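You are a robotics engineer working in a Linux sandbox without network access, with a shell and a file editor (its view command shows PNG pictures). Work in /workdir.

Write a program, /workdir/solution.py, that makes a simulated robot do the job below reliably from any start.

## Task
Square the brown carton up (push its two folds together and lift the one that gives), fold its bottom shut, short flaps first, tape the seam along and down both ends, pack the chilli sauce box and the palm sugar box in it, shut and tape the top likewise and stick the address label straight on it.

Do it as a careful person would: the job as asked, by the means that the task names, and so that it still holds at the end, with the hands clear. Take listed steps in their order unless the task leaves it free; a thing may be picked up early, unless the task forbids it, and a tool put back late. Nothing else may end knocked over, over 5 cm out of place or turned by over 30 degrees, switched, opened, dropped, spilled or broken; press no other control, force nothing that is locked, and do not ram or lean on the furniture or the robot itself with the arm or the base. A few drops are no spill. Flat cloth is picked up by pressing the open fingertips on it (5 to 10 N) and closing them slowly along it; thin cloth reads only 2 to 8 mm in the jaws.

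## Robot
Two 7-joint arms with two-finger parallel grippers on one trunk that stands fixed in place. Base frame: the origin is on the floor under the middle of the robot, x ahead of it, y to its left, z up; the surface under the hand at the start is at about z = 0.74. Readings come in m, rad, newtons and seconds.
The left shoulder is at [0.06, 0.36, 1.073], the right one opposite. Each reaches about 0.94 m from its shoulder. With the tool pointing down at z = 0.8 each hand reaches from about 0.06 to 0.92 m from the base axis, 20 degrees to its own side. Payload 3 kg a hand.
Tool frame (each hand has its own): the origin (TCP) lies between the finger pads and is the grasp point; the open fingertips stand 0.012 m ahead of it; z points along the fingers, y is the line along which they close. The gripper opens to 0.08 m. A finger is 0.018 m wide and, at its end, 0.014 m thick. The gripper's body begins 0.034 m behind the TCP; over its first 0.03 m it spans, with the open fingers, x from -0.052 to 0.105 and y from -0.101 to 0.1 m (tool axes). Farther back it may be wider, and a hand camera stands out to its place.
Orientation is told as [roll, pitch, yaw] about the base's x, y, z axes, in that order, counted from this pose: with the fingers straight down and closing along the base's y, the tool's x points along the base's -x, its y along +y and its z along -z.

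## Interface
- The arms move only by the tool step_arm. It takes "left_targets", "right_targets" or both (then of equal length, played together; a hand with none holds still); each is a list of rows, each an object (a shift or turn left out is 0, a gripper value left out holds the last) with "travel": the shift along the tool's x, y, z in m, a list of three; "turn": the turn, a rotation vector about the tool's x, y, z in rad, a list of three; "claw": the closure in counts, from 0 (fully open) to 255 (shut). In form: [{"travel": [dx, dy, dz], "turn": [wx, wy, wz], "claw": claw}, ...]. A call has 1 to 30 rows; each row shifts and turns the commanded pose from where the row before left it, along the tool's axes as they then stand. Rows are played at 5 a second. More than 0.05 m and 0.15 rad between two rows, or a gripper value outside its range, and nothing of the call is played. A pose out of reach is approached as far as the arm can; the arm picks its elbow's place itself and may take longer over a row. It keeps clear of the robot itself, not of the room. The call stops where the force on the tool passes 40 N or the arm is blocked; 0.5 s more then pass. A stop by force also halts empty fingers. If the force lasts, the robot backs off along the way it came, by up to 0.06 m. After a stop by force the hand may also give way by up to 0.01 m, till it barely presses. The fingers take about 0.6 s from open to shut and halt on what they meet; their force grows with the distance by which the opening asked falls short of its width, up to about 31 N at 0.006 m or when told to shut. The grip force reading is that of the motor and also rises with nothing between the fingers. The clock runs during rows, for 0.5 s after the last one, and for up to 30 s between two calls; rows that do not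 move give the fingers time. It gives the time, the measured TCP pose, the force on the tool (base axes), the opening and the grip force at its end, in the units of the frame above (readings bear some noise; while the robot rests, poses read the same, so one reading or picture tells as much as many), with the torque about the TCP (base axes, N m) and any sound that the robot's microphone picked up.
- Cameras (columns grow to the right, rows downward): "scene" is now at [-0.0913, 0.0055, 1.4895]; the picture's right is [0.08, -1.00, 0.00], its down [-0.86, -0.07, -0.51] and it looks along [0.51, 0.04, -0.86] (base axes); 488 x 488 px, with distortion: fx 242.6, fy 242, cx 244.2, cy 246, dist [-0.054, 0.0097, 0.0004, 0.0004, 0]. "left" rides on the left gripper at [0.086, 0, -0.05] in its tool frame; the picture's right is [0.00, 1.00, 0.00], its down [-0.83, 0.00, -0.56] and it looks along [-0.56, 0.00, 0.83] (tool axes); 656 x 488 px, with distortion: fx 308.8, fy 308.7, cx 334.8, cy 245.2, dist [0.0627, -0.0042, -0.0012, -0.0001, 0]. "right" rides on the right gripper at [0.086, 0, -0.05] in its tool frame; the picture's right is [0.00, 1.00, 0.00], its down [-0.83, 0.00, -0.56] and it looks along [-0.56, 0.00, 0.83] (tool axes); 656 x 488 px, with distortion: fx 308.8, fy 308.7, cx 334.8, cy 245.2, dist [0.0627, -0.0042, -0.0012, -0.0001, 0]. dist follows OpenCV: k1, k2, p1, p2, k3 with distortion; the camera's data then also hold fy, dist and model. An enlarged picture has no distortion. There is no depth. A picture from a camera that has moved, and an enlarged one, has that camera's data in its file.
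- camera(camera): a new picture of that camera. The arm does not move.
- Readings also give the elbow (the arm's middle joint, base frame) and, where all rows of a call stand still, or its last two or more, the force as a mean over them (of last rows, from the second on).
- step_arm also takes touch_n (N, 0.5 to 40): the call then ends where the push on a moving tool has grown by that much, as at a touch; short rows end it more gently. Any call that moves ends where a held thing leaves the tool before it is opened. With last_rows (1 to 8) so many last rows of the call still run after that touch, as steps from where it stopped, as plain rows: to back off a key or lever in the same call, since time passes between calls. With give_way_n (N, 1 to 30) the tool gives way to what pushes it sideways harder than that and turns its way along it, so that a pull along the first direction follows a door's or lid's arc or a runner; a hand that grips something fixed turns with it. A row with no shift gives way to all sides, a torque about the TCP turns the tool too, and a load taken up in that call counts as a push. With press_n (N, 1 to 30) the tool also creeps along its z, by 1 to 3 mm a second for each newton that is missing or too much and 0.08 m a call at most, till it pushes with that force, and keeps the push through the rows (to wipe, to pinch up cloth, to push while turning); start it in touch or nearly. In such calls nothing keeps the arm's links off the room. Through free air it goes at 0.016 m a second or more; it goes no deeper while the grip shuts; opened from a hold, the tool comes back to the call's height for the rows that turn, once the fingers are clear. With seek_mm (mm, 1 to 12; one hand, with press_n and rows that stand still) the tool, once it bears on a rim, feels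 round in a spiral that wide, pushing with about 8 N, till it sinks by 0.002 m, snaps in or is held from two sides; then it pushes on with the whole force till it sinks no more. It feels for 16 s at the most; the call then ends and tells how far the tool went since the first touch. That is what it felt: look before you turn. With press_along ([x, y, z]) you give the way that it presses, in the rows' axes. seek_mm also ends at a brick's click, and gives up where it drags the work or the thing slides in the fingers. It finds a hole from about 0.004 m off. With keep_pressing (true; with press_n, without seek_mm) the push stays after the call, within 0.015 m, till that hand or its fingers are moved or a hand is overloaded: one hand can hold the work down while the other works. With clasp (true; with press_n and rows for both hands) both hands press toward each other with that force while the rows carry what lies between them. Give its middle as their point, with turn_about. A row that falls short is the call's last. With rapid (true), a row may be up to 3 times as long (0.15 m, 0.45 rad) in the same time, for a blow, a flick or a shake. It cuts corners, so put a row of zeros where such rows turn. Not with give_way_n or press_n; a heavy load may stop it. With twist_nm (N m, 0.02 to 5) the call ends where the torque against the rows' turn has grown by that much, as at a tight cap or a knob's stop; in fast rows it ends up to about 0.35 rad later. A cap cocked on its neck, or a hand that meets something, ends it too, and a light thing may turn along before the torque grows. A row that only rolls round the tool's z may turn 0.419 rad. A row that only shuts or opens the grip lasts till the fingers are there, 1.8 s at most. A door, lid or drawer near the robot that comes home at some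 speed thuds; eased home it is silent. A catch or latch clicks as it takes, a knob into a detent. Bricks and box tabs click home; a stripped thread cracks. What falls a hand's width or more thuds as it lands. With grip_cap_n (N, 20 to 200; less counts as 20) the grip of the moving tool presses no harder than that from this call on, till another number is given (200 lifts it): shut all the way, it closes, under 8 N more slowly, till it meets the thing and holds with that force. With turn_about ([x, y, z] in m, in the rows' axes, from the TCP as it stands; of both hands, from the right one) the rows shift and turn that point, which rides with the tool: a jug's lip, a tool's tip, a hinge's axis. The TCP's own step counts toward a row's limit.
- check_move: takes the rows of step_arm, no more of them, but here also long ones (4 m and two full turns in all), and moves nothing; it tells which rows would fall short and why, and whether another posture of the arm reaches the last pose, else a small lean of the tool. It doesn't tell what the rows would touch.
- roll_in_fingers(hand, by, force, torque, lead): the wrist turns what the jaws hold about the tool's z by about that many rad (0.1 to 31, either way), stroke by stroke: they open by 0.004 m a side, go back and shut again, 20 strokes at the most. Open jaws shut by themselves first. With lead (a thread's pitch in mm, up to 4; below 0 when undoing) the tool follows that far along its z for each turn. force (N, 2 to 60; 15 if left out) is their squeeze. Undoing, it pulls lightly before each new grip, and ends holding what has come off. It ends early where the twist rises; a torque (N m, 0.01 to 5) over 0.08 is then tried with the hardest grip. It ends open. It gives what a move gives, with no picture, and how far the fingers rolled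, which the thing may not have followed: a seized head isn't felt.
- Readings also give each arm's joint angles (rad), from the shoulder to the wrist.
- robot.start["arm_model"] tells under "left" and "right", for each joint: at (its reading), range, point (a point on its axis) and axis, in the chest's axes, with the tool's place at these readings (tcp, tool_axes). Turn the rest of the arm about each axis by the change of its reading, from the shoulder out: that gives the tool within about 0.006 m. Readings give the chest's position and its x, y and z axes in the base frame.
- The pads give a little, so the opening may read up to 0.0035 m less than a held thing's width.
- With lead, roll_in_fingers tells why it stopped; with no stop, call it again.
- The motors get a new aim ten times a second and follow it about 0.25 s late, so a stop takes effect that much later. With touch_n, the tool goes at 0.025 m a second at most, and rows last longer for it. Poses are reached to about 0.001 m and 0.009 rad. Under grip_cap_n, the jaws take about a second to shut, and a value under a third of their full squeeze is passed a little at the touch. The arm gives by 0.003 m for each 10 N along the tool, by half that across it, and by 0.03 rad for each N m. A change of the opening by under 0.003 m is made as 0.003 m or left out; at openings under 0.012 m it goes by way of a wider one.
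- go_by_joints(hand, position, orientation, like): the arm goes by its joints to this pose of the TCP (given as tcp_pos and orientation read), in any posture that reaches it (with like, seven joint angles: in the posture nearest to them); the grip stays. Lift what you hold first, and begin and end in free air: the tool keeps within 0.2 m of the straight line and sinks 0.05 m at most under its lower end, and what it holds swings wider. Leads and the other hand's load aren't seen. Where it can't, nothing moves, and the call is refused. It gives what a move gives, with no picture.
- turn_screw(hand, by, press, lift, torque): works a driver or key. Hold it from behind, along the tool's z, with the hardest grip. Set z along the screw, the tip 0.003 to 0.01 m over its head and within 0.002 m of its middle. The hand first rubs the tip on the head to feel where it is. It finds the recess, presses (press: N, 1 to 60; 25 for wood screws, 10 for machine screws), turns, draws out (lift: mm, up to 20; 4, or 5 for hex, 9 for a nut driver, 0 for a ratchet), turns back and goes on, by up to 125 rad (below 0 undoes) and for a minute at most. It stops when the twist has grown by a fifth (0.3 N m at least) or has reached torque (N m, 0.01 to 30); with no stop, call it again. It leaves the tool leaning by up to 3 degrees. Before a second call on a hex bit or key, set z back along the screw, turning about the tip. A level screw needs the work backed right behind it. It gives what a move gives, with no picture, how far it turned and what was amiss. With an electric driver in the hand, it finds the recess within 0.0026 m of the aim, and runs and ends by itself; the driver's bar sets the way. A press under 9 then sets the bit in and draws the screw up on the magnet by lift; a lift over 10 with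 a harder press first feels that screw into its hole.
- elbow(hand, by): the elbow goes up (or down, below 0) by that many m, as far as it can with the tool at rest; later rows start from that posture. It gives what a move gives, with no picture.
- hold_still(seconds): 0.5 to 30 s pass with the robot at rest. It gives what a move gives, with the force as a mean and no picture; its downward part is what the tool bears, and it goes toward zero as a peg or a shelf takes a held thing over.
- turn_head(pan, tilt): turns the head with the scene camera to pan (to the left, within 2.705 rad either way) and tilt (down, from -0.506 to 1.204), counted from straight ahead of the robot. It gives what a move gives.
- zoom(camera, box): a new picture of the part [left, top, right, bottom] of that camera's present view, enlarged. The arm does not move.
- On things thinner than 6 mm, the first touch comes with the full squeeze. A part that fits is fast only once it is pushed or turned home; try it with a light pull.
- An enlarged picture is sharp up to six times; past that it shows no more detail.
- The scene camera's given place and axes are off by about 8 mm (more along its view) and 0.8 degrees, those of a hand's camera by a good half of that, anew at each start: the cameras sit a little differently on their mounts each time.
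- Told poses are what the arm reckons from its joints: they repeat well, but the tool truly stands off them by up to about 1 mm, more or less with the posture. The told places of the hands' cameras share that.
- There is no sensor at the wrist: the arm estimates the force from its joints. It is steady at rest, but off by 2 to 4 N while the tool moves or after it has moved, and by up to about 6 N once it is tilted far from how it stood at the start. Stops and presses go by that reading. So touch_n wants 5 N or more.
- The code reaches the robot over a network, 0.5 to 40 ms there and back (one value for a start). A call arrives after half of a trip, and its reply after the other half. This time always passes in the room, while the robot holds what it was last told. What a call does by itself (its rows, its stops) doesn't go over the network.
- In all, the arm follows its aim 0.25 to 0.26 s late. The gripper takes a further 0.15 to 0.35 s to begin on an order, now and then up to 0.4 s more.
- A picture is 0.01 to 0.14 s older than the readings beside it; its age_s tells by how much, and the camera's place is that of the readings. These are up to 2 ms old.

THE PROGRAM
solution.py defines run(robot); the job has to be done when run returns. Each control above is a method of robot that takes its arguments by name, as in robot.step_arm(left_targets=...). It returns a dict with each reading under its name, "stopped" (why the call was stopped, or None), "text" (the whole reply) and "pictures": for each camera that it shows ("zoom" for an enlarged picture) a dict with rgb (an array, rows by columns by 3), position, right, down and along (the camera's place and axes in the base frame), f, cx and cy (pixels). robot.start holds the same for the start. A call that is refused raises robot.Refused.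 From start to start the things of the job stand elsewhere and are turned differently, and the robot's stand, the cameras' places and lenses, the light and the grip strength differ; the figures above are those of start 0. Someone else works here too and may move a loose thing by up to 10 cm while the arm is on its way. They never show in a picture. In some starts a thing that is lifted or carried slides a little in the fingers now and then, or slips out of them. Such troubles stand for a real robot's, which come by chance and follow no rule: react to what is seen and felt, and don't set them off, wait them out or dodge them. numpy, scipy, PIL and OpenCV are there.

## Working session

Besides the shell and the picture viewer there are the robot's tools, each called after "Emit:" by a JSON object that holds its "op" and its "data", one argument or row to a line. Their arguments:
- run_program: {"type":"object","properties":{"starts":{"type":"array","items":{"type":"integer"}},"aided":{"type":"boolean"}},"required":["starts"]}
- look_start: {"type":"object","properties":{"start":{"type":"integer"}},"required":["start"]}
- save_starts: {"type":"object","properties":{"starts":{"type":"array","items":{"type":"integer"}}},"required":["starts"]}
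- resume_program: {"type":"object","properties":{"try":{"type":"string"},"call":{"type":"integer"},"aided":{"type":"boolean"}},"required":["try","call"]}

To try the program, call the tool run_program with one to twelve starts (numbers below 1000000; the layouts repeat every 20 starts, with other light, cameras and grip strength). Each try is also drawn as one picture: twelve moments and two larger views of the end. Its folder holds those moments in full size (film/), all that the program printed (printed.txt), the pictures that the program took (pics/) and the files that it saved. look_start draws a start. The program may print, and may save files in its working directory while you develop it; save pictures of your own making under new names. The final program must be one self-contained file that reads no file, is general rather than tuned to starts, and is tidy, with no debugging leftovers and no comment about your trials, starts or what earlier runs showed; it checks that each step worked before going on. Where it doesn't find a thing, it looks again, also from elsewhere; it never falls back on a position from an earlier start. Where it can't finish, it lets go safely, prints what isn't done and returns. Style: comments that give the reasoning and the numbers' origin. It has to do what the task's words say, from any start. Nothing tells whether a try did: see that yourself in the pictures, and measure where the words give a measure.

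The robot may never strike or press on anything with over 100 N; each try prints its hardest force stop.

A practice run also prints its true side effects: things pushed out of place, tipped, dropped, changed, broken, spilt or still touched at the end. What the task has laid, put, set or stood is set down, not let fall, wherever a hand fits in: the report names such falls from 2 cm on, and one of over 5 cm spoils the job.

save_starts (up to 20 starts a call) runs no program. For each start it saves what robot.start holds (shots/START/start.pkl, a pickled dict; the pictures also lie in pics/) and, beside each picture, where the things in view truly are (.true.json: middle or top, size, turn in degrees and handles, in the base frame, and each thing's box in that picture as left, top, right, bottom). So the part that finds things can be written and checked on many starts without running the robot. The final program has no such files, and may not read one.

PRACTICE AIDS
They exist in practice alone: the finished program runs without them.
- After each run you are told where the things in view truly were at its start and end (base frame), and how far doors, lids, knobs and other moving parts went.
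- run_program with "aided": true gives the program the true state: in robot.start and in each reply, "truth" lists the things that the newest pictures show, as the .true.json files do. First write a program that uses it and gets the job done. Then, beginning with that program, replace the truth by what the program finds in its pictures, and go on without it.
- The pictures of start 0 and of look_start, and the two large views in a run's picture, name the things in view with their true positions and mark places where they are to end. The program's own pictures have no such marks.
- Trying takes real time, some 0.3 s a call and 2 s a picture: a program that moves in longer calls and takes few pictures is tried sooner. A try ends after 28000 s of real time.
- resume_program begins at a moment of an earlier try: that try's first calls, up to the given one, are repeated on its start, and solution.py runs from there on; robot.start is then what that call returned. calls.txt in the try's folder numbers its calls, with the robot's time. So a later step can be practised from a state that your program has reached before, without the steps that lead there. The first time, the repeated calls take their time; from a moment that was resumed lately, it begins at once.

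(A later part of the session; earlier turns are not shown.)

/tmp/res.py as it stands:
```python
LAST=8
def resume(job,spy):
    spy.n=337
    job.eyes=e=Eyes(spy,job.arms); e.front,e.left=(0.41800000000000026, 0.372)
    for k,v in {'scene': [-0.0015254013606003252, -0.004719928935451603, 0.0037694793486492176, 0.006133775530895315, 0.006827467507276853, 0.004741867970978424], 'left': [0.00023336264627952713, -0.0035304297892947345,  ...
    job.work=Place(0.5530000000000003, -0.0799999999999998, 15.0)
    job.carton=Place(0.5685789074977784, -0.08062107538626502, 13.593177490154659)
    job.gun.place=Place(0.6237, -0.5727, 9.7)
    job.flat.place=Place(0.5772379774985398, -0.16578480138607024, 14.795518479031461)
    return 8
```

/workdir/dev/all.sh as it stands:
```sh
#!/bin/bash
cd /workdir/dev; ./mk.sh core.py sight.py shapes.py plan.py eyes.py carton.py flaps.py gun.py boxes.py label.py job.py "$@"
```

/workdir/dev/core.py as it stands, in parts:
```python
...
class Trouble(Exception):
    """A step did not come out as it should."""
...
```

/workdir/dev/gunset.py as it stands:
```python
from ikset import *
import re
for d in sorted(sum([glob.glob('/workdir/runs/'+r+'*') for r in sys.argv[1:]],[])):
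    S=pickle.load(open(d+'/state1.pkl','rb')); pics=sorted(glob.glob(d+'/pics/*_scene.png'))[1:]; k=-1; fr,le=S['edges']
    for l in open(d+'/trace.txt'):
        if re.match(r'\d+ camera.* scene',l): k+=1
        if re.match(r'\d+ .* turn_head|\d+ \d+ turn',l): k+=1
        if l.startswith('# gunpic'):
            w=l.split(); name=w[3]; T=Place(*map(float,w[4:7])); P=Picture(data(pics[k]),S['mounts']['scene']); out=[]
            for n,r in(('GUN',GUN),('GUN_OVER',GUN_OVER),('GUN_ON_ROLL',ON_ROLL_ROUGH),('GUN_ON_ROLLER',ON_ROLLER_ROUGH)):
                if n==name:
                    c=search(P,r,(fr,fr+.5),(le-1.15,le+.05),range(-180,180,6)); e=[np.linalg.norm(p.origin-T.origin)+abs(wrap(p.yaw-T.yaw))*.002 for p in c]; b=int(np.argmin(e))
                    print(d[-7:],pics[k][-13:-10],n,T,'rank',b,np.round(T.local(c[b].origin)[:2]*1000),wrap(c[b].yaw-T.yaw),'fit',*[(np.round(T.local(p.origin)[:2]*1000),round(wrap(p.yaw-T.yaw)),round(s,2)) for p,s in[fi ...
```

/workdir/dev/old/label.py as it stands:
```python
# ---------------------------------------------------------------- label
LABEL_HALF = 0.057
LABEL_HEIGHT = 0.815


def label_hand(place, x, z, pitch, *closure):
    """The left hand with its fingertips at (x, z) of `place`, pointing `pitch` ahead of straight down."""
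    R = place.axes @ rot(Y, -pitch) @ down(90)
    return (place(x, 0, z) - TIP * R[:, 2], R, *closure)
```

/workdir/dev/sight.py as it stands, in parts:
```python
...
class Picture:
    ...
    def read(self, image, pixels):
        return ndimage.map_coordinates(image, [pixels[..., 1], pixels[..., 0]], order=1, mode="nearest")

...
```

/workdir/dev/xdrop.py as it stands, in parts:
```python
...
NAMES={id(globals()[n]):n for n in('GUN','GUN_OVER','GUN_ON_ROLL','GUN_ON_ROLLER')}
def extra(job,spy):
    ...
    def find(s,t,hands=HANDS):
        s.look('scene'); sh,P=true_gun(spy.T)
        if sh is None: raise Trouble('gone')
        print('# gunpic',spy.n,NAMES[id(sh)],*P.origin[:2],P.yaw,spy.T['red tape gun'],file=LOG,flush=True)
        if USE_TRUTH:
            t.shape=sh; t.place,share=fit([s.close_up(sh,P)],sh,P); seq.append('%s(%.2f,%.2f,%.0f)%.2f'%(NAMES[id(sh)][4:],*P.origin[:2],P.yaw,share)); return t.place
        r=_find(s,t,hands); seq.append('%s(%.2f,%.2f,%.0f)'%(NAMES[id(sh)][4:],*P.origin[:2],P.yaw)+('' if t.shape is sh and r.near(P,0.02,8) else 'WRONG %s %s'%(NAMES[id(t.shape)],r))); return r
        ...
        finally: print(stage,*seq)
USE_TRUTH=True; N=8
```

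```bash
cd /workdir/dev; cat eyes.py gun.py
```

```text
# ---------------------------------------------------------------- finding things
SHOULDER = {"left": np.array([0.06, 0.36, 0]), "right": np.array([0.06, -0.36, 0])}


class Thing:
    """A loose thing: the shapes that it may lie in, the headings to try and, if given, plainer shapes to search for."""

    def __init__(self, name, shapes, yaws, roughs=None):
        self.name, self.shapes, self.yaws, self.roughs = name, shapes, yaws, roughs or shapes
        self.shape, self.place = shapes[0], None

    def footprint(self):
        return footprint(self.shape, self.place)


class Eyes:
    def __init__(self, robot, arms):
        self.robot, self.arms = robot, arms
        self.mounts = {camera: np.zeros(6) for camera in ("scene", *HANDS)}
        robot.turn_head(pan=-0.2, tilt=0.85)  # has the whole reach of both arms in view
        self.scene = self.look("scene")
        self.front, self.left = table_edges(self.scene)

    def look(self, camera):
        return Picture(self.robot.camera(camera=camera)["pictures"][camera], self.mounts[camera])

    def close_up(self, shape, place, margin=0.04):
        """An enlarged picture of the shape from the head, which stays as it is."""
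        corners = place.points(np.vstack([corners for corners, _ in shape]))
        pixels = self.scene.project(corners)
        half = min(np.ptp(pixels, axis=0).max() / 2 + margin * self.scene.scale(corners).max(), self.scene.size.min() / 2)
        middle = np.clip((pixels.min(0) + pixels.max(0)) / 2, half, self.scene.size - half)
        box = [int(v) for v in (*(middle - half), *(middle + half))]
        return Picture(self.robot.zoom(camera="scene", box=box)["pictures"]["zoom"], self.mounts["scene"])

    def look_down(self, hand, target, yaw, height=1.02):
        """The hand's picture from above, with `target` in its middle, as far as the arm's reach allows."""
        # The camera stands 0.086 behind the TCP and looks 34 degrees ahead.
        p = at_height(target, 0) - rot(Z, yaw) @ X * (0.6 * (height + 0.05 - TABLE) - 0.086)
        out = p - SHOULDER[hand]
        p = SHOULDER[hand] + out * min(1, 0.72 / np.linalg.norm(out))
        self.arms.go(hand, (at_height(p, height), down(yaw)))
        return self.look(hand)

    def find(self, thing, hands=HANDS):
        """Look where the thing was last; else search the table from the head, and then with the cameras of these (free) hands."""
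        def pictures():
            yield self.look("scene")
            for hand in hands:
                for y in (0.25, -0.05) if hand == "left" else (-0.6, -0.3):
                    yield self.look_down(hand, (self.front + 0.2, y), 0, 1.12)
                self.arms.withdraw(hand)

        def guesses():
            if thing.place:
                yield self.close_up(thing.shape, thing.place), thing.shape, thing.place
            for picture in pictures():
                table = (self.front, self.front + 0.5), (self.left - 1.15, self.left + 0.05)
                found = [(rank, shape, place) for shape, rough in zip(thing.shapes, thing.roughs)
                         for rank, place in enumerate(search(picture, rough, *table, thing.yaws))]
                for _, shape, place in sorted(found, key=lambda guess: guess[0]):
                    yield self.close_up(shape, place) if picture.mount is self.mounts["scene"] else picture, shape, place

        for picture, shape, place in guesses():
            place, share = fit([picture], shape, place)
            if share > 0.6:
                self.arms.withdraw(*hands)
                thing.shape, thing.place = shape, place
                return place
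        raise Trouble(f"the {thing.name} is not to be seen")

    def calibrate(self, flat):
        """Find how the three cameras sit on their mounts, from five views of the flat carton."""
        def view(camera, picture):
            near = [place.origin[i] + np.array([-0.05, 0.05]) for i in (0, 1)]
            seen = search(picture, FLAT_ROUGH, *near, place.yaw + np.arange(-3, 4, 3))
            return camera, picture, fit([picture], flat.shape, (seen + [place])[0])[0]

        for _ in range(3):
            place = self.find(flat)
            views = [view("scene", self.close_up(flat.shape, place))]
            for hand, side in zip(HANDS, (1, -1)):
                for y, yaw in ((0.05, 90), (0.17, 10)):
                    views.append(view(hand, self.look_down(hand, place(0, side * y, 0), place.yaw - side * yaw)))
                self.arms.withdraw(hand)
            flat.place, share = adjust(views, flat.shape, place)
            # The views only agree if the carton lay still all the while.
            self.scene = self.look("scene")
            if share > 0.6 and fit([self.close_up(flat.shape, place)], flat.shape, flat.place)[0].near(flat.place, 0.003, 1):
                self.front, self.left = table_edges(self.scene)
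                return
            for mount in self.mounts.values():
                mount[:] = 0
        raise Trouble("the cameras do not agree on where the carton lies")

    def approach(self, hand, thing, look):
        """Bring the hand over the thing, which may have been moved meanwhile; `look` goes there and takes the picture."""
        for _ in range(4):
            place, share = fit([look(thing.place)], thing.shape, thing.place)
            if share > 0.5 and place.near(thing.place, 0.015, 8):
                thing.place = place
                return place
            self.arms.withdraw(hand)
            self.find(thing, [hand])
        raise Trouble(f"the {thing.name} is not where the head sees it")

    def locate(self, shape, place, state, in_view=1.0):
        """Check that the carton has this shape and stands near `place`; gives its exact place.

        `in_view` is the share of its outline that the left arm is sure to leave free.
        """
        reaches = (0.02, 0.012, 0.006, 0.004)
        for _ in range(3):
            picture = self.close_up(shape, place, 0.06)
            seen, share = fit([picture], shape, place, reaches)
            if share < 0.8 * in_view:
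                shifts = grid(*[np.arange(-0.09, 0.1, 0.03)] * 2, 0).reshape(-1, 3)
                seen, share = max((fit([picture], shape, place.changed(*shift), reaches) for shift in shifts), key=lambda result: result[1])
            if share > 0.65 * in_view and seen.near(place, 0.04, 10):
                return seen
            place = seen
        raise Trouble(f"the carton is not {state}")
# ---------------------------------------------------------------- tape gun
# The gun's own axes: u from the handle to the roller, v across (it tapes toward -v), w up as it lies.
HANDLE_WIDTH = 0.022
ROLLER = np.array([0.1415, -0.0495, 0.0])
GUN_TOE = np.array([0.1535, -0.0495, -0.029])
GUN_POSTURE = (0.3, 0.7, -0.8, 2.3, 2.2, 0.9, 0.8)  # elbow inward: the wrist then has the range for the gun's half turn


class Grip:
    """How the right hand holds the handle: the TCP's u, and the fingers' slant from -w toward u.

    The camera is on the w side.  Beyond about 45 degrees the handle's end would meet the palm.
    """
    SLACK = np.array([0.001, 0.3])

    def __init__(self, along=-0.095, slant=43, pose=None):
        self.along, self.slant, self.pose = along, slant, pose
        self.tcp, self.axes = np.array([along, -0.017, 0.005]), rot(Y, -slant) @ down(180)

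    def hand(self, point, where, axes):
        """The hand's pose that has the gun's `point` at `where`, with the gun's axes as given."""
        return where + axes @ (self.tcp - point), axes @ self.axes

    def points(self, local):
        return self.pose[0] + (local - GUN_MID * Z - self.tcp) @ self.axes @ self.pose[1].T

    def changed(self, along, slant):
        return Grip(self.along + along, self.slant + slant, self.pose)


def see_grip(arms, eyes):
    """The gun may have slid in the fingers; the hand's camera sees that by the roll's edge and width."""
    if arms.width("right") < HANDLE_WIDTH / 2:
        raise Slipped("the gun slipped")
    picture = eyes.look("right")
    grip, share = max((fit([picture], GUN, Grip(along, slant, arms.pose("right")), (0.015, 0.01, 0.005, 0.003))
                       for along in (-0.095, -0.12) for slant in range(29, 60, 7)), key=lambda result: result[1])
    # Once the roll has slid out of the picture, the fingers are near the handle's end.
    return grip if share > 0.5 and grip.along > -0.125 and abs(grip.slant - 43) < 20 else Grip(-0.145)


def raising_way(gun, heading, grip):
    """From the gun lying at `gun` to upright, its toe on the table for as long as it would droop."""
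    toe = gun(*GUN_TOE[:2], TABLE + 0.0005)
    pivot = np.array([min(toe[0], 0.68), toe[1], toe[2]])
    way = []
    for pitch, swing, slide, lift in (
            (0, 0, 0, 0), (10, 0, 0.3, 0), (18, 0.03, 0.7, 0), (26, 0.08, 1, 0), (33, 0.15, 1, 0), (40, 0.23, 1, 0), (48, 0.31, 1, 0), (55, 0.4, 1, 0),
            (62, 0.48, 1, 0), (69, 0.56, 1, 0.001), (76, 0.68, 1, 0.008), (83, 0.82, 1, 0.02), (90, 1, 1, 0.04)):
        axes = rot(Z, gun.yaw + swing * (heading + 180 - gun.yaw)) @ rot(Y, pitch)
        way.append(grip.hand(GUN_TOE, toe + slide * (pivot - toe) + lift * Z, axes))
    return way


def grip_gun(arms, eyes, gun):
    def hand(place):
        return Grip().hand(np.zeros(3), place(0, 0, GUN_MID), place.axes)

    def look(place):
        arms.swing("right", raised(hand(place), 0.25), GUN_POSTURE)
        arms.go("right", raised(hand(place), 0.14, claw(0.06)))
        return eyes.look("right")

    for _ in range(3):
        pose = hand(eyes.approach("right", gun, look))
        arms.go("right", raised(pose, 0.035))
        if not arms.go("right", pose, step=0.005, touch_n=12) and abs(arms.grip("right", SHUT) - HANDLE_WIDTH) < 0.003:
            return
        arms.grip("right", OPEN)
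        arms.withdraw("right")
        eyes.find(gun, ["right"])
    raise Trouble("the gun's handle does not come between the fingers")


def put_gun(arms, home, heading, grip):
    arms.go("right", raising_way(home, heading, grip)[::-1], step=0.03)


WRIST_RANGE = (-100, 175)  # the headings that the right hand reaches as it points down


def grip_fallen(arms, place, spot, width, force=200):
    """Take the gun that lies at `place` from above, at `spot`; gives the gun's and the hand's heading."""
    heading = wrap(place.yaw - 80) + 80
    yaw = heading if heading < WRIST_RANGE[1] else heading - 180
    pose = (place(spot), down(yaw))
    arms.go("right", [(at_height(pose[0], 1.0), pose[1], claw(min(width + 0.03, 0.08))), raised(pose, 0.035)])
    if arms.go("right", pose, step=0.005, touch_n=12) or abs(arms.grip("right", SHUT, grip_cap_n=force) - width) > 0.006:
        raise Slipped("the gun does not come between the fingers")
    return heading, yaw


def move_gun(arms, place, goal, spot, width):
    """Carry the gun just over the table, and turn it well before the leaflet; tells whether the wrist allowed all of the turn."""
    heading, yaw = grip_fallen(arms, place, spot, width)
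    turn = max(goal.yaw - heading, WRIST_RANGE[0] - yaw)
    before = goal.origin - 0.05 * X * (abs(turn) > 30)
    way = [(place.origin, 0), *((before, turn * share) for share in np.linspace(0, 1, 5)), (goal.origin, turn)]
    way = [(Place(*p[:2], heading + turned)(spot), down(yaw + turned)) for p, turned in way]
    arms.go("right", [raised(pose, 0.012) for pose in way], step=0.03)
    arms.go("right", way[-1], step=0.004)
    return yaw == heading


def lay_gun_flat(arms, place, home, side):
    """Carry the gun home by its roll's top, tilt it well past its balance and let it down onto its plate."""
    goal = home.moved(0, 0.075 * side)
    if move_gun(arms, place, goal, (0.03, -0.002 * side, 0.833), 0.053):
        (p, R), edge = arms.aim["right"], goal(0, -0.027 * side, TABLE)
        tilts = [rot(goal.axes @ X, side * angle) for angle in range(10, 51, 10)]  # any more, and the hand meets the table
        arms.go("right", [(edge + tilt @ (p - edge), tilt @ R) for tilt in tilts], step=0.01)
        arms.grip("right", OPEN)
        arms.shift("right", -0.06 * arms.aim["right"][1][:, 2], step=0.008)


def turn_gun_over(arms, place, home):
    """Lift the gun by its handle's end, so that it turns in the fingers till it hangs; then lay it down face up."""
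    end, length = 0.133, 0.287  # from its middle to a grip that lets the handle's end pass the palm; from there to the toe
    heading, yaw = grip_fallen(arms, place, (end, -0.017, TABLE + 0.023), HANDLE_WIDTH, 20)
    arms.go("right", [(place(end - length * (1 - cos(pitch)), -0.017, TABLE + length * sin(pitch) + 0.023 * cos(pitch)), down(yaw))
                      for pitch in range(10, 70, 10)], step=0.02)
    last_yaw = home.yaw if yaw == heading else WRIST_RANGE[1]
    laid = home if yaw == heading else home.turned(-5 - home.yaw)
    spot, high = laid.moved(-0.03, -0.017), TABLE + length + 0.03
    arms.go("right", [(at_height(arms.aim["right"][0], high), down(yaw)), (spot(0, 0, high), down((yaw + last_yaw) / 2)),
                      (spot(0, 0, high), down(last_yaw))], step=0.03)
    # At the lightest grip, friction holds the gun up to 35 degrees off plumb, so rocking the hand leaves the toe ahead.
    # The hand then draws back as the gun tips, so that the toe trails.
    way = [(spot(0, 0, high), rot(spot.axes @ Y, tilt) @ down(last_yaw)) for tilt in (35, -35)]
    for pitch in (65, 55, 45, 30, 15):
        way.append((spot(0.11 - length * cos(pitch), 0, TABLE + length * sin(pitch) + 0.034 * cos(pitch)),
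                    rot(spot.axes @ Y, 7.5 - pitch / 2) @ down(last_yaw)))
    arms.go("right", way + [(laid(-end, -0.017, GUN_MID + z), down(last_yaw)) for z in (0.03, 0.005)], step=0.02)


def right_gun(arms, eyes, gun, home):
    """Do the next thing that it takes to get the fallen gun home and face up."""
    place = eyes.approach("right", gun, lambda place: eyes.look_down("right", place.origin, 0, 1.03))
    if gun.shape is GUN:
        move_gun(arms, place, home, (-0.04, -0.017, GUN_MID + 0.005), HANDLE_WIDTH)
    elif gun.shape is GUN_OVER:
        turn_gun_over(arms, place, home)
    else:
        lay_gun_flat(arms, place, home, 1 if gun.shape is GUN_ON_ROLL else -1)


def lay_strip(arms, carton, rim, grip, until):
    """Roll the tape up the right end wall, over the edge and along the seam to y = `until`."""
    def roll(*points, step):
        """Each point: the roller's axis along the seam and over the top, and the handle's lean ahead of upright."""
        arms.go("right", carton.way([
            grip.hand(ROLLER, np.array([0, y, rim + 2 * BOARD + z]),
                      np.column_stack([(0, -sin(lean), -cos(lean)), (0, -cos(lean), sin(lean)), -X]))
            for y, z, lean in points]), step=step)

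    # The roller (radius 12 mm) comes up to the wall in small steps, till the tape is heard to take: the carton is too
    # light for a harder push.  At -62 degrees the roller is what touches first.
    wall = -(HALF_LONG + BOARD + 0.012)
    landing = -0.112  # the tape pulls the roller back by up to 8 mm, and it would catch on the flaps' edge
    try:
        roll((wall - 0.03, -0.04, -30), (wall - 0.015, -0.04, -62), step=0.03)
        for y in np.arange(wall - 0.006, wall + 0.012, 0.0015):
            roll((y, -0.04, -62), step=0.0015)
            if arms.heard("rip"):
                break
        roll((y + 0.001, -0.039, -62), (y + 0.001, 0, -62), step=0.004)
        roll((y, 0.014, -55), (y + 0.008, 0.02, -25), (landing, 0.018, 5), step=0.015)
        for z in (0.009, 0.007, 0.005):
            roll((landing, 0.018, 5), (landing, z, 5), step=0.003)
            roll((-0.06, z, 5), step=0.01)
            if arms.heard("rip"):
                break
            roll((-0.06, 0.018, 5), step=0.01)
        else:
            until = -0.06
        if until > -0.06:  # the tape now holds the flaps, so the left hand can make way
            arms.go("left", [arms.shifted("left", carton.axes @ (0, 0.02, 0.05)), (carton(0, 0.42, rim + 0.125), carton.axes @ leaning(Y, 20))])
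            roll((until, z, 5), step=0.012)
        roll((until, 0.03, 0), (-0.2, 0.04, -10), step=0.025)
    except Blocked:
        arms.shift("right", carton.axes @ (0, -0.02, 0.03), step=0.01)
        roll((-0.2, 0.04, -10), step=0.025)


def tape_lies(arms, eyes, carton, rim, until):
    """Whether the tape, a deeper orange than the board, runs from down the right end along the seam to `until`."""
    arms.go("right", carton.way([(np.array([0, -0.21, rim + 0.12]), leaning(-Y, 11), OPEN)]))
    picture = eyes.look("right")
    arms.withdraw("right")
    line = [(-HALF_LONG - BOARD, rim - z) for z in (0.028, 0.02, 0.012)] + [(y, rim + BOARD) for y in np.arange(-0.11, until, 0.01)]
    across = np.array([[(x, y, z) for x in (-0.045, -0.011, 0.011, 0.045)] for y, z in line])
    depth = picture.read(picture.chroma.sum(2), picture.project(carton.points(across)))
    return np.all(np.abs(depth @ (-0.5, 0.5, 0.5, -0.5)) > 0.12)
```

```bash
cd /workdir/dev; cat carton.py flaps.py boxes.py label.py
```

```text
# ---------------------------------------------------------------- carton
# In the carton's place, y runs along the seam to the left and x away from the robot.
HALF_LONG, HALF_WIDE = 0.122, 0.087  # to the middle of the board, which is 4 mm thick
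BOARD = 0.002                        # half that thickness
WALL, FLAP = 0.101, 0.086
RIM_BOTTOM_UP = TABLE + FLAP + WALL  # height of the long flaps' creases; the short flaps' lie a board lower
RIM_UPRIGHT = TABLE + BOARD + WALL
# Postures for level hands at the carton's ends that keep the elbows up and leave the wrists room to roll.
LEVEL_POSTURE = {"left": (-0.4, 0.85, 0.95, 2.4, 2.0, 0.95, -1.7), "right": (-0.5, 0.8, 0.2, 1.85, 1.0, 1.8, -1.1)}


class Sleeve(Place):
    """The carton's place, with its short walls `skew` degrees out of square: against x, or as it lies against z."""
    SLACK = np.array([0.001, 0.001, 0.3, 0.1])

    def __init__(self, place, skew=0.0, lying=False):
        super().__init__(*place.origin[:2], place.yaw)
        self.skew, self.lying = skew, lying

    def points(self, local):
        lever = local[..., 2:] - TABLE if self.lying else local[..., :1]
        return super().points(local - lever * sin(self.skew) * Y)

    def changed(self, x, y, yaw, skew=0.0):
        return Sleeve(super().changed(x, y, yaw), self.skew + skew, self.lying)


def walls(low, high):
    """The corners of the walls' outer faces; the creases lie on the inner ones, so each edge has a notch."""
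    return np.vstack([block((-HALF_WIDE - BOARD, HALF_WIDE + BOARD), (-0.119, 0.119), (low, high)),
                      block((-0.084, 0.084), (-HALF_LONG - BOARD, HALF_LONG + BOARD), (low + 2 * BOARD, high - 2 * BOARD))])


def foot(rim):
    return TABLE + 2 * BOARD * (rim == RIM_UPRIGHT)


def flap_tips(rim, angles):
    return np.array([(side * (HALF_WIDE + FLAP * sin(angle)), y, rim + FLAP * cos(angle))
                     for side, angle in zip((-1, 1), angles) for y in (-0.1175, 0.1175)])


def shut_shape(rim):
    lids = block((-0.085, 0.085), (-0.1175, 0.1175), (TABLE, rim + BOARD))
    return [(np.vstack([walls(foot(rim), rim - BOARD), lids]), "brown")]


def open_shape(rim, angles=(0, 0)):
    """The walls up to the rim, and the flaps, of which the near and the far one lean out by these angles."""
    flaps = np.vstack([walls(rim - 2 * BOARD, rim + FLAP)[8:], walls(rim - 2 * BOARD, rim)[:8], flap_tips(rim, angles)])
    return [(walls(foot(rim), rim), "brown"), (flaps, None)]


# Let go after squaring, the sleeve springs back by 15 to 20 degrees; the clasp for turning it then sets it square.
LYING = [(np.vstack([block((-0.137, 0.137), (-0.1175, 0.1175), (TABLE, TABLE + 0.171)),
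                     block((-0.133, 0.133), (-0.124, 0.124), (TABLE + 0.006, TABLE + 0.165))]), "brown")]


def slide_flat(arms, start, end):
    """Press on the flat carton with both hands and slide it; they lean so that a far one can be reached."""
    def hands(place, height):
        return place.way([(np.array([-0.045, 0.105, height]), leaning(unit(Y - X), 20), SHUT),
                          (np.array([0, -0.085, height]), leaning(-Y, 20), SHUT)])

    pressing = TABLE + 4 * BOARD + 0.012  # the leaning fingertips then lie 2 mm under the upper face, at about 6 N
    for height, step in ((0.92, 0.045), (pressing + 0.015, 0.045), (pressing, 0.004)):
        arms.move(*hands(start, height), step=step)
    arms.move(*map(list, zip(*[hands(start.toward(end, share), pressing) for share in np.linspace(0, 1, 7)[1:]])), step=0.015)
    arms.move(*hands(end, 0.92))


def fold_hands(hinge, short_up, long_up, squeeze, leans, overlap):
    """Both hands at the two folds of the sleeve, whose lower walls rise from the crease at `hinge`.

    Each fold bears on the inner side of a pair of fingers, `overlap` above their tips.
    """
    long_out, short_out = rot(X, long_up) @ -Z, rot(X, -short_up) @ -Z
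    crease = (TABLE + 2 * BOARD * cos(min(short_up, long_up))) * Z
    folds = (crease + 0.24 * rot(X, long_up) @ Y, crease - 0.17 * rot(X, -short_up) @ Y)
    across = unit(folds[0] - folds[1])
    poses = []
    for side, fold, lean in zip((1, -1), folds, leans):
        R = leaning(side * Y, lean)
        # The creases lie on the board's inner face; the finger meets the outer edge of one of the two walls.
        edge = fold + 2 * BOARD * max(side * long_out, -side * short_out, key=lambda out: out @ R[:, 0])
        p = edge - side * across * squeeze / 2 - R @ (-0.009, 0, TIP - overlap)
        p[2] = max(p[2], TABLE + 0.0025 + TIP * cos(lean) + 0.009 * abs(sin(lean)))
        poses += hinge.way([(p, R, claw(0.06))])
    return poses


# Rise of the short and the long wall (deg), squeeze (m), the hands' leans (deg) and overlap (m).
# Once the left fold is up, the two folds are kept level, so that the push runs square to the fingers.
# The creases spring back, so they are bent on to 132 degrees (they lock at 135) before the long wall is
# laid down.  The left hand leans just enough to clear the wall above it.
SQUARING = (
    (0, 5, 0.014, (-5, -3), 0.007), (0, 15, 0.012, (0, -3), 0.007), (0, 30, 0.010, (0, -3), 0.007),
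    (12, 32, 0.008, (3, 0), 0.008), (25, 33, 0.006, (5, 3), 0.010), (36, 33, 0.004, (7, 5), 0.011),
    (44, 34, 0.004, (9, 5), 0.011), (54, 37, 0.004, (13, 5), 0.011), (64, 40, 0.004, (19, 5), 0.011),
    (75, 43, 0.004, (28, 5), 0.011), (86, 46, 0.003, (38, 5), 0.011), (86, 28, 0.002, (38, 5), 0.009),
    (87, 14, 0.001, (34, 5), 0.007), (88, 5, 0, (30, 5), 0.005))


def squeeze(arms, place):
    """How hard (N) the two hands push toward each other along the place's y."""
    return (arms.force("left") - arms.force("right")) @ place.axes @ Y / 2


def take_folds(arms, hinge):
    """Bring the hands down beside the flat carton and against its two folds; tells whether they found both."""
    wide = fold_hands(hinge, 0, 0, -0.016, (-5, -3), 0.008)
    for height in (0.92, 0.772):
        arms.move(*[(at_height(p, height), R, c) for p, R, c in wide])
    if arms.move(*wide, step=0.004, touch_n=12):
        return False
    with suppress(Blocked):
        arms.move(*fold_hands(hinge, 0, 0, 0.014, (-5, -3), 0.008), step=0.003)
        if squeeze(arms, hinge) > 5:
            return True
    arms.move(*[raised(pose, 0.003) for pose in wide], step=0.01)
    return False


def open_sleeve(arms, hinge):
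    """Push the folds together and lift the left one; ends with the sleeve lying on its long wall."""
    for shape in SQUARING:
        arms.move(*fold_hands(hinge, *shape), step=0.006)  # slowly, since the creases resist a quick bend
    along = hinge.axes @ Y
    arms.move([arms.shifted("left", 0.02 * along), arms.shifted("left", 0.03 * along + 0.08 * Z)],
              [arms.shifted("right", -0.03 * along), arms.shifted("right", -0.08 * along)], step=0.02)


def clasp_hands(place, point, roll, lean, gap):
    """Both hands with their spread fingertips on the end walls at `point` = (x, z).

    At roll 0 the cameras point down, at 90 toward the robot, at 180 up; `lean` swings the wrists
    toward the cameras' side, about the line through the fingertips.
    """
    poses = []
    for side in (1, -1):
        R = rot(Y, roll) @ leaning(side * Y, 90 + lean)
        reach = TIP * cos(lean) + 0.009 * abs(sin(lean))
        tip = np.array([point[0], side * (HALF_LONG + BOARD + gap + reach - TIP * cos(lean)), point[1]])
        poses += place.way([(tip - TIP * R[:, 2], R, claw(0.045))])
    return poses


def level_hands(arms, carton):
    for hand, pose in zip(HANDS, clasp_hands(carton, (0, 1.05), 90, 0, 0.08)):
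        arms.swing(hand, pose, LEVEL_POSTURE[hand])


def tip_over(arms, start, end, outline, point, lean=0):
    """Clasp the carton by its end walls at `point`, turn its near side up and set it down at `end`.

    `outline` is (half depth, height) of the carton as it stands; the wrists end `lean` degrees over level.
    """
    corners = np.array([(x - point[0], 0, z - point[1]) for x in (-outline[0], outline[0])
                        for z in (TABLE, TABLE + outline[1])])
    # 4 mm too close make 10 N.  A leaning sleeve takes twice that to come square, and only once it is off the table.
    for gap, lift, step in ((0.05, 0.05, 0.045), (0.03, 0, 0.02), (0.006, 0, 0.008), (-0.001, 0, 0.0015), (-0.004, 0.012, 0.0012)):
        arms.move(*clasp_hands(start, (point[0], point[1] + lift), 90, 0, gap), step=step)
    if squeeze(arms, start) < 4:
        raise Trouble("the carton is not between the hands")
    last_x = -(rot(Y, 90) @ corners.mean(0))[0]
    way = []
    for share in np.linspace(0, 1, 13):
        height = TABLE - min((corners @ rot(Y, 90 * share).T)[:, 2])
        x = point[0] + share * (last_x - point[0])
        way.append(clasp_hands(start.toward(end, share), (x, height + 0.015), 90 + 90 * share, share * lean, -0.004))
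    arms.move(*map(list, zip(*way)), step=0.015)
    arms.move(*clasp_hands(end, (last_x, height - 0.001), 180, lean, -0.004), step=0.003)
    if squeeze(arms, end) < 4:
        raise Slipped("the carton slipped from between the hands")
    arms.move(*clasp_hands(end, (last_x, height), 180, lean, 0.03), step=0.005)


def stand_bottom_up(arms, carton, work):
    """Stand the lying sleeve on its far flaps; held high up, so that the hands' bodies clear the table."""
    carton = carton.moved(0, -0.1 * sin(carton.skew))  # where it will be once the hands have pushed it square
    level_hands(arms, carton)
    tip_over(arms, carton, work, (WALL / 2 + FLAP, 2 * (HALF_WIDE + BOARD)), (0, 0.875))


def stand_upright(arms, carton, work):
    """Two quarter turns, each with the fingers on the end walls themselves, clear of the loose flaps."""
    depth, height = HALF_WIDE + BOARD, RIM_BOTTOM_UP + 2 * BOARD - TABLE
    level_hands(arms, carton)
    tip_over(arms, carton, work, (depth, height), (-0.05, 0.877))
    arms.move(*clasp_hands(work, (0.0155, 0.87), 135, 0, 0.05))
    tip_over(arms, work, work, (height / 2, 2 * depth), (0.0155, 0.87), lean=20)


def side_hands(place, half, top, gap):
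    """Both hands pointing down, their open fingers flat on the two walls that lie `half` from the middle."""
    return place.way([(np.array([0, side * (half + gap), top - 0.025]) - R @ (-0.009, 0, TIP), R, OPEN)
                      for side in (1, -1) for R in [leaning(side * Y, 15)]])


def swivel(arms, start, end, half, top):
    """Take the shut carton between both hands and slide it from `start` to `end`."""
    now = np.degrees(np.arctan2(*(arms.aim["left"][0] - arms.aim["right"][0])[:2]))
    if abs(now + start.yaw) > 35:
        over = [side_hands(start.turned(-share * (now + start.yaw)), 0.15, top + 0.1, 0) for share in (2 / 3, 1 / 3)]
        arms.move(*map(list, zip(*over)))
    arms.move(*[[raised(pose, 0.1, OPEN), pose] for pose in side_hands(start, half, top, 0.015)])
    arms.move(*side_hands(start, half, top, -0.002), step=0.004)
    way = [side_hands(start.toward(end, share), half, top, -0.002) for share in np.linspace(0, 1, 10)[1:]]
    arms.move(*map(list, zip(*way)), step=0.02)
    clear = side_hands(end, half, top, 0.015)
    arms.move(*clear, step=0.005)
    arms.move(*[raised(pose, 0.1) for pose in clear])


def turn_round(arms, carton, work, top):
    """Swap the carton's ends in three turns, as the arms would cross beyond about 60 degrees."""
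    swivel(arms, carton, work.turned(45), HALF_LONG + BOARD, top)
    swivel(arms, work.turned(-45), work.turned(45), HALF_WIDE + BOARD, top)
    swivel(arms, work.turned(-45), work, HALF_LONG + BOARD, top)
# ---------------------------------------------------------------- flaps
# For folding, the left elbow goes in and the right one out, which keeps the two wrists apart over the carton.
FOLD_POSTURE = {"left": (-0.9, -0.8, 1.7, 2.4, 2.0, 0.9, -1.8), "right": (-0.7, 0.9, 1.3, 2.1, -1.1, 1.1, -2.2)}


def on_flap(crease, inward, angle, reach, R, span=(-0.014, 0.014), face=1):
    """The pose in which a fingertip bears on a flap that stands `angle` inward of upright.

    The tip lies `reach` from the crease, on the flap's outer face (1) or its inner one (-1);
    `span` is where the tip is along the tool's y (shut fingers, if left out).
    """
    corners = np.array([(x, y, TIP) for x in (-0.009, 0.009) for y in span]) @ R.T
    along = cos(angle) * Z + sin(angle) * inward
    normal = face * (sin(angle) * Z - cos(angle) * inward)
    sideways = np.cross(along, normal)
    tip = corners.mean(0)
    return (crease + (reach - tip @ along) * along - (tip @ sideways) * sideways
            + (BOARD - (corners @ normal).min()) * normal, R)


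def spread(arms, carton, rim, both):
    """Bend the far long flap outward, and with `both` the near one too; they spring back halfway.

    The empty carton weighs 1 N, so the pushes must cancel, or else the left hand holds the near flap.
    The hands lean apart diagonally, which keeps the left wrist from the right forearm.
    """
    near, far = [[(*on_flap(np.array([side * HALF_WIDE, 0, rim]), -side * X, angle, reach, R, face=-1), SHUT)
                  for angle, reach in ((16, 0.072), (0, 0.07), (-20, 0.068), (-40, 0.066), (-65, 0.064), (-90, 0.062))]
                 for side, R in ((-1, leaning(rot(Z, -60) @ -X, 28)), (1, leaning(rot(Z, -45) @ X, 20)))]
    if not both:
        near = [(np.array([-HALF_WIDE, 0.085, rim + FLAP - 0.011]), leaning(Y, 30), claw(0.04))] * len(far)
    ways = carton.way(near), carton.way(far)
    arms.move(*[[raised(way[0], 0.07, way[0][2]), way[0]] for way in ways])
    if not both:
        arms.grip("left", SHUT)
    arms.move(*[[pose[:2] for pose in way[1:]] for way in ways], step=0.01)
    arms.move(*[[way[-2][:2], way[-3][:2]] for way in ways], step=0.025)
    if not both:
        arms.grip("left", claw(0.04))
    arms.move(*[raised(way[-3], 0.08) for way in ways], step=0.025)


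def shut_flaps(arms, carton, rim, both):
    """Fold the short flaps, then the near and the far long one; ends with the left hand holding these two."""
    # The short flaps go in together, so that the pushes cancel.  The right hand's open fingers end on both;
    # it stands 35 mm beyond the seam with its camera over the spread flap, to leave room for the near flap.
    low = rim - 2 * BOARD
    left = [on_flap(np.array([0.012, HALF_LONG, low]), -Y, angle, reach, leaning(Y, 60))
            for angle, reach in ((-14, 0.062), (0, 0.055), (15, 0.043), (35, 0.033), (55, 0.028), (75, 0.028), (88, 0.028), (90, 0.028), (90, 0.028))]
    right = [on_flap(np.array([0.035, -HALF_LONG, low]), Y, angle, reach, down(180), span=(0.040, 0.054))
             for angle, reach in ((-14, 0.074), (0, 0.072), (18, 0.071), (33, 0.07), (44, 0.07), (52, 0.07), (60, 0.07), (75, 0.072), (90, 0.075))]
    for hand, way, y in zip(HANDS, (left, right), (0.26, -0.28)):
        arms.swing(hand, (carton(0, y, 1.1), carton.axes @ way[0][1]), FOLD_POSTURE[hand])
    arms.move(carton.way([raised(left[0], 0.06, SHUT), left[0]]), carton.way([raised(right[0], 0.06, OPEN), right[0]]))
    arms.move(carton.way(left[1:4]), carton.way(right[1:4]), step=0.008)
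    arms.move(carton.way(left[4:]), carton.way(right[4:]), step=0.008)

    # The near flap: the fingertip slides toward the crease as it pushes, which holds the carton down.
    near = [on_flap(np.array([-HALF_WIDE, y, rim]), X, angle, reach, leaning(rot(Z, swing) @ -X, 45))
            for angle, reach, y, swing in ((-62, 0.074, 0.07, -65), (-45, 0.073, 0.07, -65), (-22, 0.072, 0.07, -65), (0, 0.07, 0.07, -65),
                                           (20, 0.063, 0.07, -65), (42, 0.056, 0.07, -65), (65, 0.052, 0.07, -55), (90, 0.05, 0.07, -45))]
    near = near if both else near[2:]
    R = near[0][1]
    clear = arms.shifted("left", carton.axes @ (0, 0.06, 0.04))
    arms.go("left", [clear] + carton.way([(np.array([-0.19, 0.16, rim + 0.1]), R), (near[0][0] + (-0.025, 0.015, 0.02), R), near[0]]))
    arms.go("left", carton.way(near[1:-2]), step=0.008)
    # Half shut, it already keeps the short flaps down, so the right hand can leave.
    arms.go("right", [arms.shifted("right", 0.09 * Z), *carton.way([(np.array([0.1, -0.08, rim + 0.12]), leaning(-Y, 13), claw(0.06))])])
    arms.go("left", carton.way(near[-2:]), step=0.008)

    # The far flap is drawn in by the farther of two open fingers; the nearer one then lands on the near flap.
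    R = leaning(-Y, 13)
    far = [on_flap(np.array([HALF_WIDE, -0.075, rim]), -X, angle, reach, R, span=(-0.044, -0.030))
           for angle, reach in ((-30, 0.076), (-15, 0.076), (0, 0.075), (20, 0.07), (45, 0.06), (70, 0.053), (90, 0.05))]
    behind = (np.array([HALF_WIDE + FLAP + 0.005, -0.075, rim + 0.04]) - R @ (0, -0.030, TIP), R)
    arms.go("right", carton.way([raised(behind, 0.06), behind]))
    arms.go("right", carton.way(far[:3]), step=0.008)
    arms.go("right", carton.way(far[3:]), step=0.008)

    arms.shift("left", carton.axes @ (-0.02, 0.02, 0.04))
    hold_seam(arms, carton, rim, 0.002)
    arms.shift("right", carton.axes @ (0, -0.03, 0.08))


def hold_seam(arms, carton, rim, depth):
    """Press on both long flaps near the left end, a finger on each; each mm of `depth` makes about 3 N."""
    pose = on_flap(np.array([0, 0.095, rim]), -X, 90, 0, leaning(Y, 20))
    arms.go("left", carton.way([raised(pose, 0.04, claw(0.06)), raised(pose, 0.008)]))
    free = arms.force("left")[2]
    arms.go("left", carton.way([raised(pose, -depth)]), step=0.003)
    if not 2 < arms.force("left")[2] - free < 25:
        raise Trouble("the flaps do not lie level under the left hand")
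# ---------------------------------------------------------------- boxes
class Box(Thing):
    def __init__(self, name, size, colour):
        super().__init__(name, [box_shape(size, colour)], range(-90, 90, 5))
        self.size, self.colour = size, colour


def grip_box(arms, eyes, box, depth):
    """Take the box across its width with the left hand, the TCP `depth` under its top."""
    def over(place, height):
        # Of the two headings, the one that leaves the wrist room to turn toward the carton.
        return place(0, 0, TABLE + box.size[2] + height), down(wrap(place.yaw + 30, 180) - 30)

    def look(place):
        arms.go("left", [raised(over(place, 0), 0.18, OPEN), over(place, 0.08)])
        return eyes.look("left")

    for _ in range(3):
        place = eyes.approach("left", box, look)
        arms.go("left", over(place, 0.025))
        if (not arms.go("left", over(place, -depth), step=0.005, touch_n=12)
                and abs(arms.grip("left", SHUT) - box.size[1]) < 0.004):
            return
        arms.grip("left", OPEN)
        arms.withdraw("left")
        eyes.find(box, ["left"])
    raise Trouble(f"the {box.name} does not come between the fingers")


def check_held(arms, box):
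    if arms.width("left") < box.size[1] / 2:
        raise Slipped(f"the {box.name} slipped")


def park_box(arms, eyes, box, spot):
    grip_box(arms, eyes, box, 0.012)
    p, R = arms.aim["left"]
    q, S = spot(0, 0, p[2]), down(wrap(spot.yaw + 30, 180) - 30)
    arms.go("left", [(p + 0.09 * Z, R), (q + 0.09 * Z, S), (q + 0.015 * Z, S)], step=0.03)  # just over the feeder's top
    check_held(arms, box)
    arms.go("left", (q - 0.002 * Z, S), step=0.002, touch_n=6)
    arms.grip("left", claw(box.size[1] + 0.016))


def pack_box(arms, eyes, box, carton, side, roll, height):
    """Set the box along the far (`side` 1) or the near wall (-1), with the TCP going down to `height`.

    The hand's body is wider than the carton, so the box is held by its very top, and the hand is
    rolled by `roll` degrees to lift that side of its body over the spread flap.
    """
    grip_box(arms, eyes, box, 0.004)
    p, R = arms.aim["left"]
    level, rolled = carton.axes @ down(-90), carton.axes @ rot(Y, -side * roll) @ down(-90)
    q = carton(side * 0.028, -0.02, height)
    arms.go("left", [(at_height(p, 1.02), R), (carton(0, -0.02, 1.02), level), (carton(0.01 * side, -0.02, 0.92), level),
                     (at_height(q, 0.88), rolled), (q + 0.025 * Z, rolled)], step=0.03)
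    check_held(arms, box)
    arms.go("left", (q, rolled), step=0.003, touch_n=6)
    arms.grip("left", claw(box.size[1] + 0.008))
    arms.shift("left", carton.axes @ (-0.005 * side, 0, 0.03), step=0.006)
    arms.go("left", (carton(0, -0.02, 0.92), level))


def packed(arms, eyes, box, carton):
    """Whether the box's colour fills a good part of the size of its top inside the carton, seen from the left hand."""
    p, R = arms.aim["left"]
    arms.go("left", [(at_height(p, 1.02), R), (carton(0, -0.02, 1.02), carton.axes @ down(-90), OPEN)])
    picture = eyes.look("left")
    inside = carton.points(grid(np.arange(-0.08, 0.08, CELL), np.arange(-0.115, 0.115, CELL), TABLE + 0.006 + box.size[2]))
    return picture.read(picture.shows(box.colour), picture.project(inside)).sum() * CELL ** 2 > 0.3 * box.size[0] * box.size[1]
# ---------------------------------------------------------------- label
# The label lies on the feeder at z = 0.815 and stands 24 mm out over its front.
LABEL_POSTURE = (-0.3, 0.9, 1.2, 2.0, -1.4, 0.7, 0.2)


def label_hand(place, x, z, pitch, *closure):
    """The left hand with its fingertips at (x, z) of `place`, pointing `pitch` ahead of straight down."""
    R = place.axes @ rot(Y, -pitch) @ down(-90)
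    return (place(x, 0, z) - TIP * R[:, 2], R, *closure)


def take_label(arms, eyes, label):
    """Pinch the free end, and peel the rest off by drawing it up and over."""
    place = eyes.approach("left", label, lambda place: eyes.look_down("left", place.origin, place.yaw, 0.98))
    arms.swing("left", label_hand(place, -0.12, 0.93, 45), LABEL_POSTURE)
    arms.go("left", label_hand(place, -0.075, 0.83, 45, claw(0.036)), step=0.02)
    arms.go("left", [label_hand(place, x, z, 45) for x, z in ((-0.06, 0.815), (-0.039, 0.815), (-0.037, 0.824))], step=0.005)
    arms.grip("left", SHUT)
    arms.rest()
    arms.go("left", [label_hand(place, *point) for point in
                     ((-0.033, 0.835, 35), (-0.01, 0.865, 20), (0.03, 0.905, 10), (0.03, 0.975, 10))], step=0.01)


def lay_label(arms, spot, top):
    """Set the hanging end on the carton and draw the hand back and down, so that the label rolls out over `spot`."""
    arms.go("left", [label_hand(spot, -0.05, 1.0, 20), label_hand(spot, 0.002, top + 0.09, 35)], step=0.02)
    arms.go("left", [label_hand(spot, x, top + z, 35) for x, z in
                     ((0.002, 0.076), (-0.012, 0.06), (-0.024, 0.04), (-0.0305, 0.018))], step=0.004)
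    arms.grip("left", claw(0.014))
    arms.go("left", [label_hand(spot, -0.05, top + 0.025, 35), label_hand(spot, -0.08, top + 0.04, 35)], step=0.005)


def press_label(arms, spot, top):
    """Dab it down from end to end with two spread fingertips, 2.5 mm deep for about 8 N."""
    R = spot.axes @ down()
    for x in (0.045, 0.022, 0, -0.022, -0.045):
        pose = (spot(x, 0, top + TIP), R)
        arms.go("left", [raised(pose, 0.02, claw(0.03)), raised(pose, 0.005)], step=0.02)
        arms.go("left", [raised(pose, -0.0025)] * 3 + [raised(pose, 0.005)], step=0.003)


def label_slant(eyes, spot, top):
    """How many degrees the label on the carton lies askew; None if it is not there."""
    shape = [(corners + (top - FEEDER_TOP) * Z, colour) for corners, colour in LABEL]
    picture = eyes.close_up(shape, spot, 0.06)
    for guess in search(picture, shape, *[spot.origin[i] + np.array([-0.05, 0.05]) for i in (0, 1)], spot.yaw + np.arange(-30, 31, 5)):
        place, share = fit([picture], shape, guess)
        if share > 0.6:
            return abs(place.yaw - spot.yaw)
```

```bash
cd /workdir/dev; ls /workdir/runs | tail -12; d=$(ls -d /workdir/runs/091* | head -1); grep -n "camera\|turn\|zoom\|gunpic" $d/trace.txt | cut -c1-110 | head -40; ls $d/pics | head -40; cat ikset.py | head -30; cat res.py tr.sh
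```

```text
088_start219
089_start10
090_start200
090_start204
090_start206
090_start210
090_start217
090_start219
091_start0
091_start10
091_start19
091_start6
5:5 6 turn  __init__:569 
6:6 camera  __init__:570 scene
7:7 camera guesses pictures:597 scene
8:8 zoom find guesses:611 scene
9:9 zoom find guesses:611 scene
10:10 zoom find guesses:611 scene
11:11 zoom find guesses:611 scene
13:13 camera pictures look_down:592 left
16:15 zoom  calibrate:630 scene
18:17 camera calibrate look_down:592 left
20:19 camera calibrate look_down:592 left
24:23 camera calibrate look_down:592 right
26:25 camera calibrate look_down:592 right
29:28 camera  calibrate:637 scene
30:29 zoom  calibrate:638 scene
32:30 camera guesses pictures:597 scene
33:31 zoom find guesses:611 scene
37:34 camera grip_gun approach:648 right
47:43 camera tidy_gun find:1599 scene
48:# gunpic 43 GUN_ON_ROLL 0.675 -0.563 103.0 {'name': 'red tape gun', 'centre': [0.675, -0.563, 0.789], 'size
49:44 zoom tidy_gun find:1603 scene
51:46 camera approach look_down:592 right
59:53 camera tidy_gun find:1599 scene
60:# gunpic 53 GUN_ON_ROLL 0.772 -0.537 106.0 {'name': 'red tape gun', 'centre': [0.772, -0.537, 0.789], 'size
61:54 zoom tidy_gun find:1603 scene
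63:56 camera approach look_down:592 right
71:63 camera tidy_gun find:1599 scene
72:64 zoom  :0 scene
000_left.json
000_left.png
000_right.json
000_right.png
000_scene.json
000_scene.png
007_scene.json
007_scene.png
008_scene.json
008_scene.png
009_zoom.json
009_zoom.png
010_zoom.json
010_zoom.png
011_zoom.json
011_zoom.png
012_zoom.json
012_zoom.png
014_left.json
014_left.png
016_zoom.json
016_zoom.png
019_left.json
019_left.png
021_left.json
021_left.png
026_right.json
026_right.png
029_right.json
029_right.png
032_scene.json
032_scene.png
033_zoom.json
033_zoom.png
034_scene.json
034_scene.png
035_zoom.json
035_zoom.png
039_right.json
039_right.png
from lib import *
from kin import ARM
G=mods('core.py','sight.py','shapes.py','plan.py','eyes.py','carton.py','flaps.py','gun.py'); globals().update({k:v for k,v in G.items() if not k.startswith('__')})
L=pickle.load(open('layouts.pkl','rb')); W=pickle.load(open('works.pkl','rb')); np.set_printoptions(precision=2,suppress=True,linewidth=200)
def way2(gun,carton,grip,px,py):
    toe=gun(*GUN_TOE[:2],TABLE+.0005); a=carton.local(toe); way=[]
    for pitch, swing, back, lift in (
            (0, 0, 0, 0), (10, 0, 0.3, 0), (18, 0.03, 0.7, 0), (26, 0.08, 1, 0), (33, 0.15, 1, 0), (40, 0.23, 1, 0), (48, 0.31, 1, 0), (55, 0.4, 1, 0),
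            (62, 0.48, 1, 0), (69, 0.56, 1, 0.001), (76, 0.68, 1, 0.008), (83, 0.82, 1, 0.02), (90, 1, 1, 0.04)):
        axes = rot(Z, gun.yaw + swing * (carton.yaw + 180 - gun.yaw)) @ rot(Y, pitch); s=np.clip((pitch-18)/50,0,1)
        way.append(grip.hand(GUN_TOE, carton(a[0]+back*(px-a[0]),a[1]+s*(py-a[1]),a[2]+lift), axes))
    return way
def roll(carton,rim,pts): return carton.way([Grip().hand(ROLLER, np.array([0, y, rim + 2 * BOARD + z]),np.column_stack([(0, -sin(lean), -cos(lean)), (0, -cos(lean), sin(lean)), -X])) for y,z,lean in pts])
A=ARM['right']
if __name__=='__main__':
  for i in (0,1,2,6,7,10,12,14,17,19):
    gun=Place(*L[i]['gun']); c=Place(*W[i][1]); print(i,gun,c)
    for name,way in [('old',raising_way(gun,c.yaw,Grip()))]+[(p,way2(gun,c,Grip(),*p)) for p in((0.03,-.25),(0.08,-0.28))]:
        q,e=A.ik(*raised(way[0],.25),np.array(GUN_POSTURE),it=60,null=0)
        w,m,out=A.path([raised(way[0],.1)]+way+roll(c,RIM_UPRIGHT,[(-.166,-.04,-30),(-.14,-.04,-62)]),q)
        print('   ',name,'err %.3f'%w,m,'elbow y max %.2f'%max(A.fk(o[1])[2][3][1] for o in out),'zmin %.2f'%min(A.fk(o[1])[2][3][2] for o in out))
"""res.py RUN STEP [LAST] [extra.py] -> builds solution.py for resuming; prints the call"""
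import sys,pickle,glob,re,subprocess,numpy as np
run=glob.glob('/workdir/runs/%03d_start%s'%(int(sys.argv[1].split(':')[0]),(sys.argv[1].split(':')+['*'])[1]))[0]; i=int(sys.argv[2]); last=int(sys.argv[3]) if len(sys.argv)>3 else 99
S=pickle.load(open(run+'/state%d.pkl'%i,'rb')); tr=open(run+'/trace.txt').read()
call=int(re.search(r'# STEP %d .* call (\d+)'%i,tr).group(1))
src='''LAST=%d
def resume(job,spy):
    spy.n=%d
    job.eyes=e=Eyes(spy,job.arms); e.front,e.left=%r
    for k,v in %r.items(): e.mounts[k][:]=v
'''%(last,call,tuple(map(float,S['edges'])),{k:v.tolist() for k,v in S['mounts'].items()})
for k,t in(('work','job.work'),('carton','job.carton'),('gun','job.gun.place'),('flat','job.flat.place')):
    if S[k]: src+='    %s=%s(Place%r)\n'%(t,'Sleeve'*(k=='carton'),tuple(map(float,S[k])))
src+='    job.gun_home=job.gun.place\n'
src+='    return %d\n'%i
open('/tmp/res.py','w').write(src); subprocess.run(['/workdir/dev/all.sh','wrap.py','/tmp/res.py']+sys.argv[4:]); print(run.split('/')[-1],call)
#!/bin/bash
# tr.sh RUN [grep pattern]: compact trace
cat /workdir/runs/$1*/trace.txt | sed -E 's/\[ +/[/g; s/ +/ /g; s/ \]/]/g; s/\. / /g; s/\.\]/]/g' | grep -E "${2:-.}" | cut -c1-${3:-200}
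```

```bash
cd /workdir/dev; sed -i '/turn_head/d' gunset.py; python3 gunset.py 091 2>&1 | cut -c1-200
```

```text
_start0 050 GUN_ON_ROLL (0.6750, -0.5630, 103.0 deg) rank 0 [-2.  6.] 5.0 fit (array([-2., -5.]), 0, np.float64(0.74))
_start0 062 GUN_ON_ROLL (0.7720, -0.5370, 106.0 deg) rank 0 [6. 9.] 8.0 fit (array([-1., -6.]), -1, np.float64(0.69))
start10 041 GUN_ON_ROLL (0.6940, -0.7510, 113.0 deg) rank 0 [-3.  1.] 1.0 fit (array([-7., -5.]), -2, np.float64(0.69))
start19 041 GUN_ON_ROLL (0.6660, -0.6770, 104.0 deg) rank 0 [-2.  5.] 4.0 fit (array([-2., -5.]), 0, np.float64(0.68))
start19 053 GUN_ON_ROLL (0.7610, -0.6500, 105.0 deg) rank 0 [4. 6.] 3.0 fit (array([-0., -4.]), 1, np.float64(0.57))
_start6 042 GUN_ON_ROLL (0.6760, -0.7350, 104.0 deg) rank 0 [-4. 11.] 4.0 fit (array([-5., -1.]), -2, np.float64(0.46))
```

```bash
cd /workdir/dev; python3 - <<'E'
s=open('xdrop.py').read()
s=s.replace("""        if sh is None: raise Trouble('gone')
""","""        if sh is None:
            r=_find(s,t,hands); seq.append('?%s%s'%(NAMES[id(t.shape)][4:],r)); return r
""").replace("USE_TRUTH=True","USE_TRUTH=False")
open('xdrop.py','w').write(s)
E
./all.sh wrap.py xdrop.py; cat mk.sh
```

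```text
1621 /workdir/solution.py
#!/bin/bash
# mk.sh files... -> solution.py
cd /workdir/dev; for f in "$@"; do cat $f; echo; echo; done > /workdir/solution.py; python3 -m py_compile /workdir/solution.py && wc -l /workdir/solution.py
```

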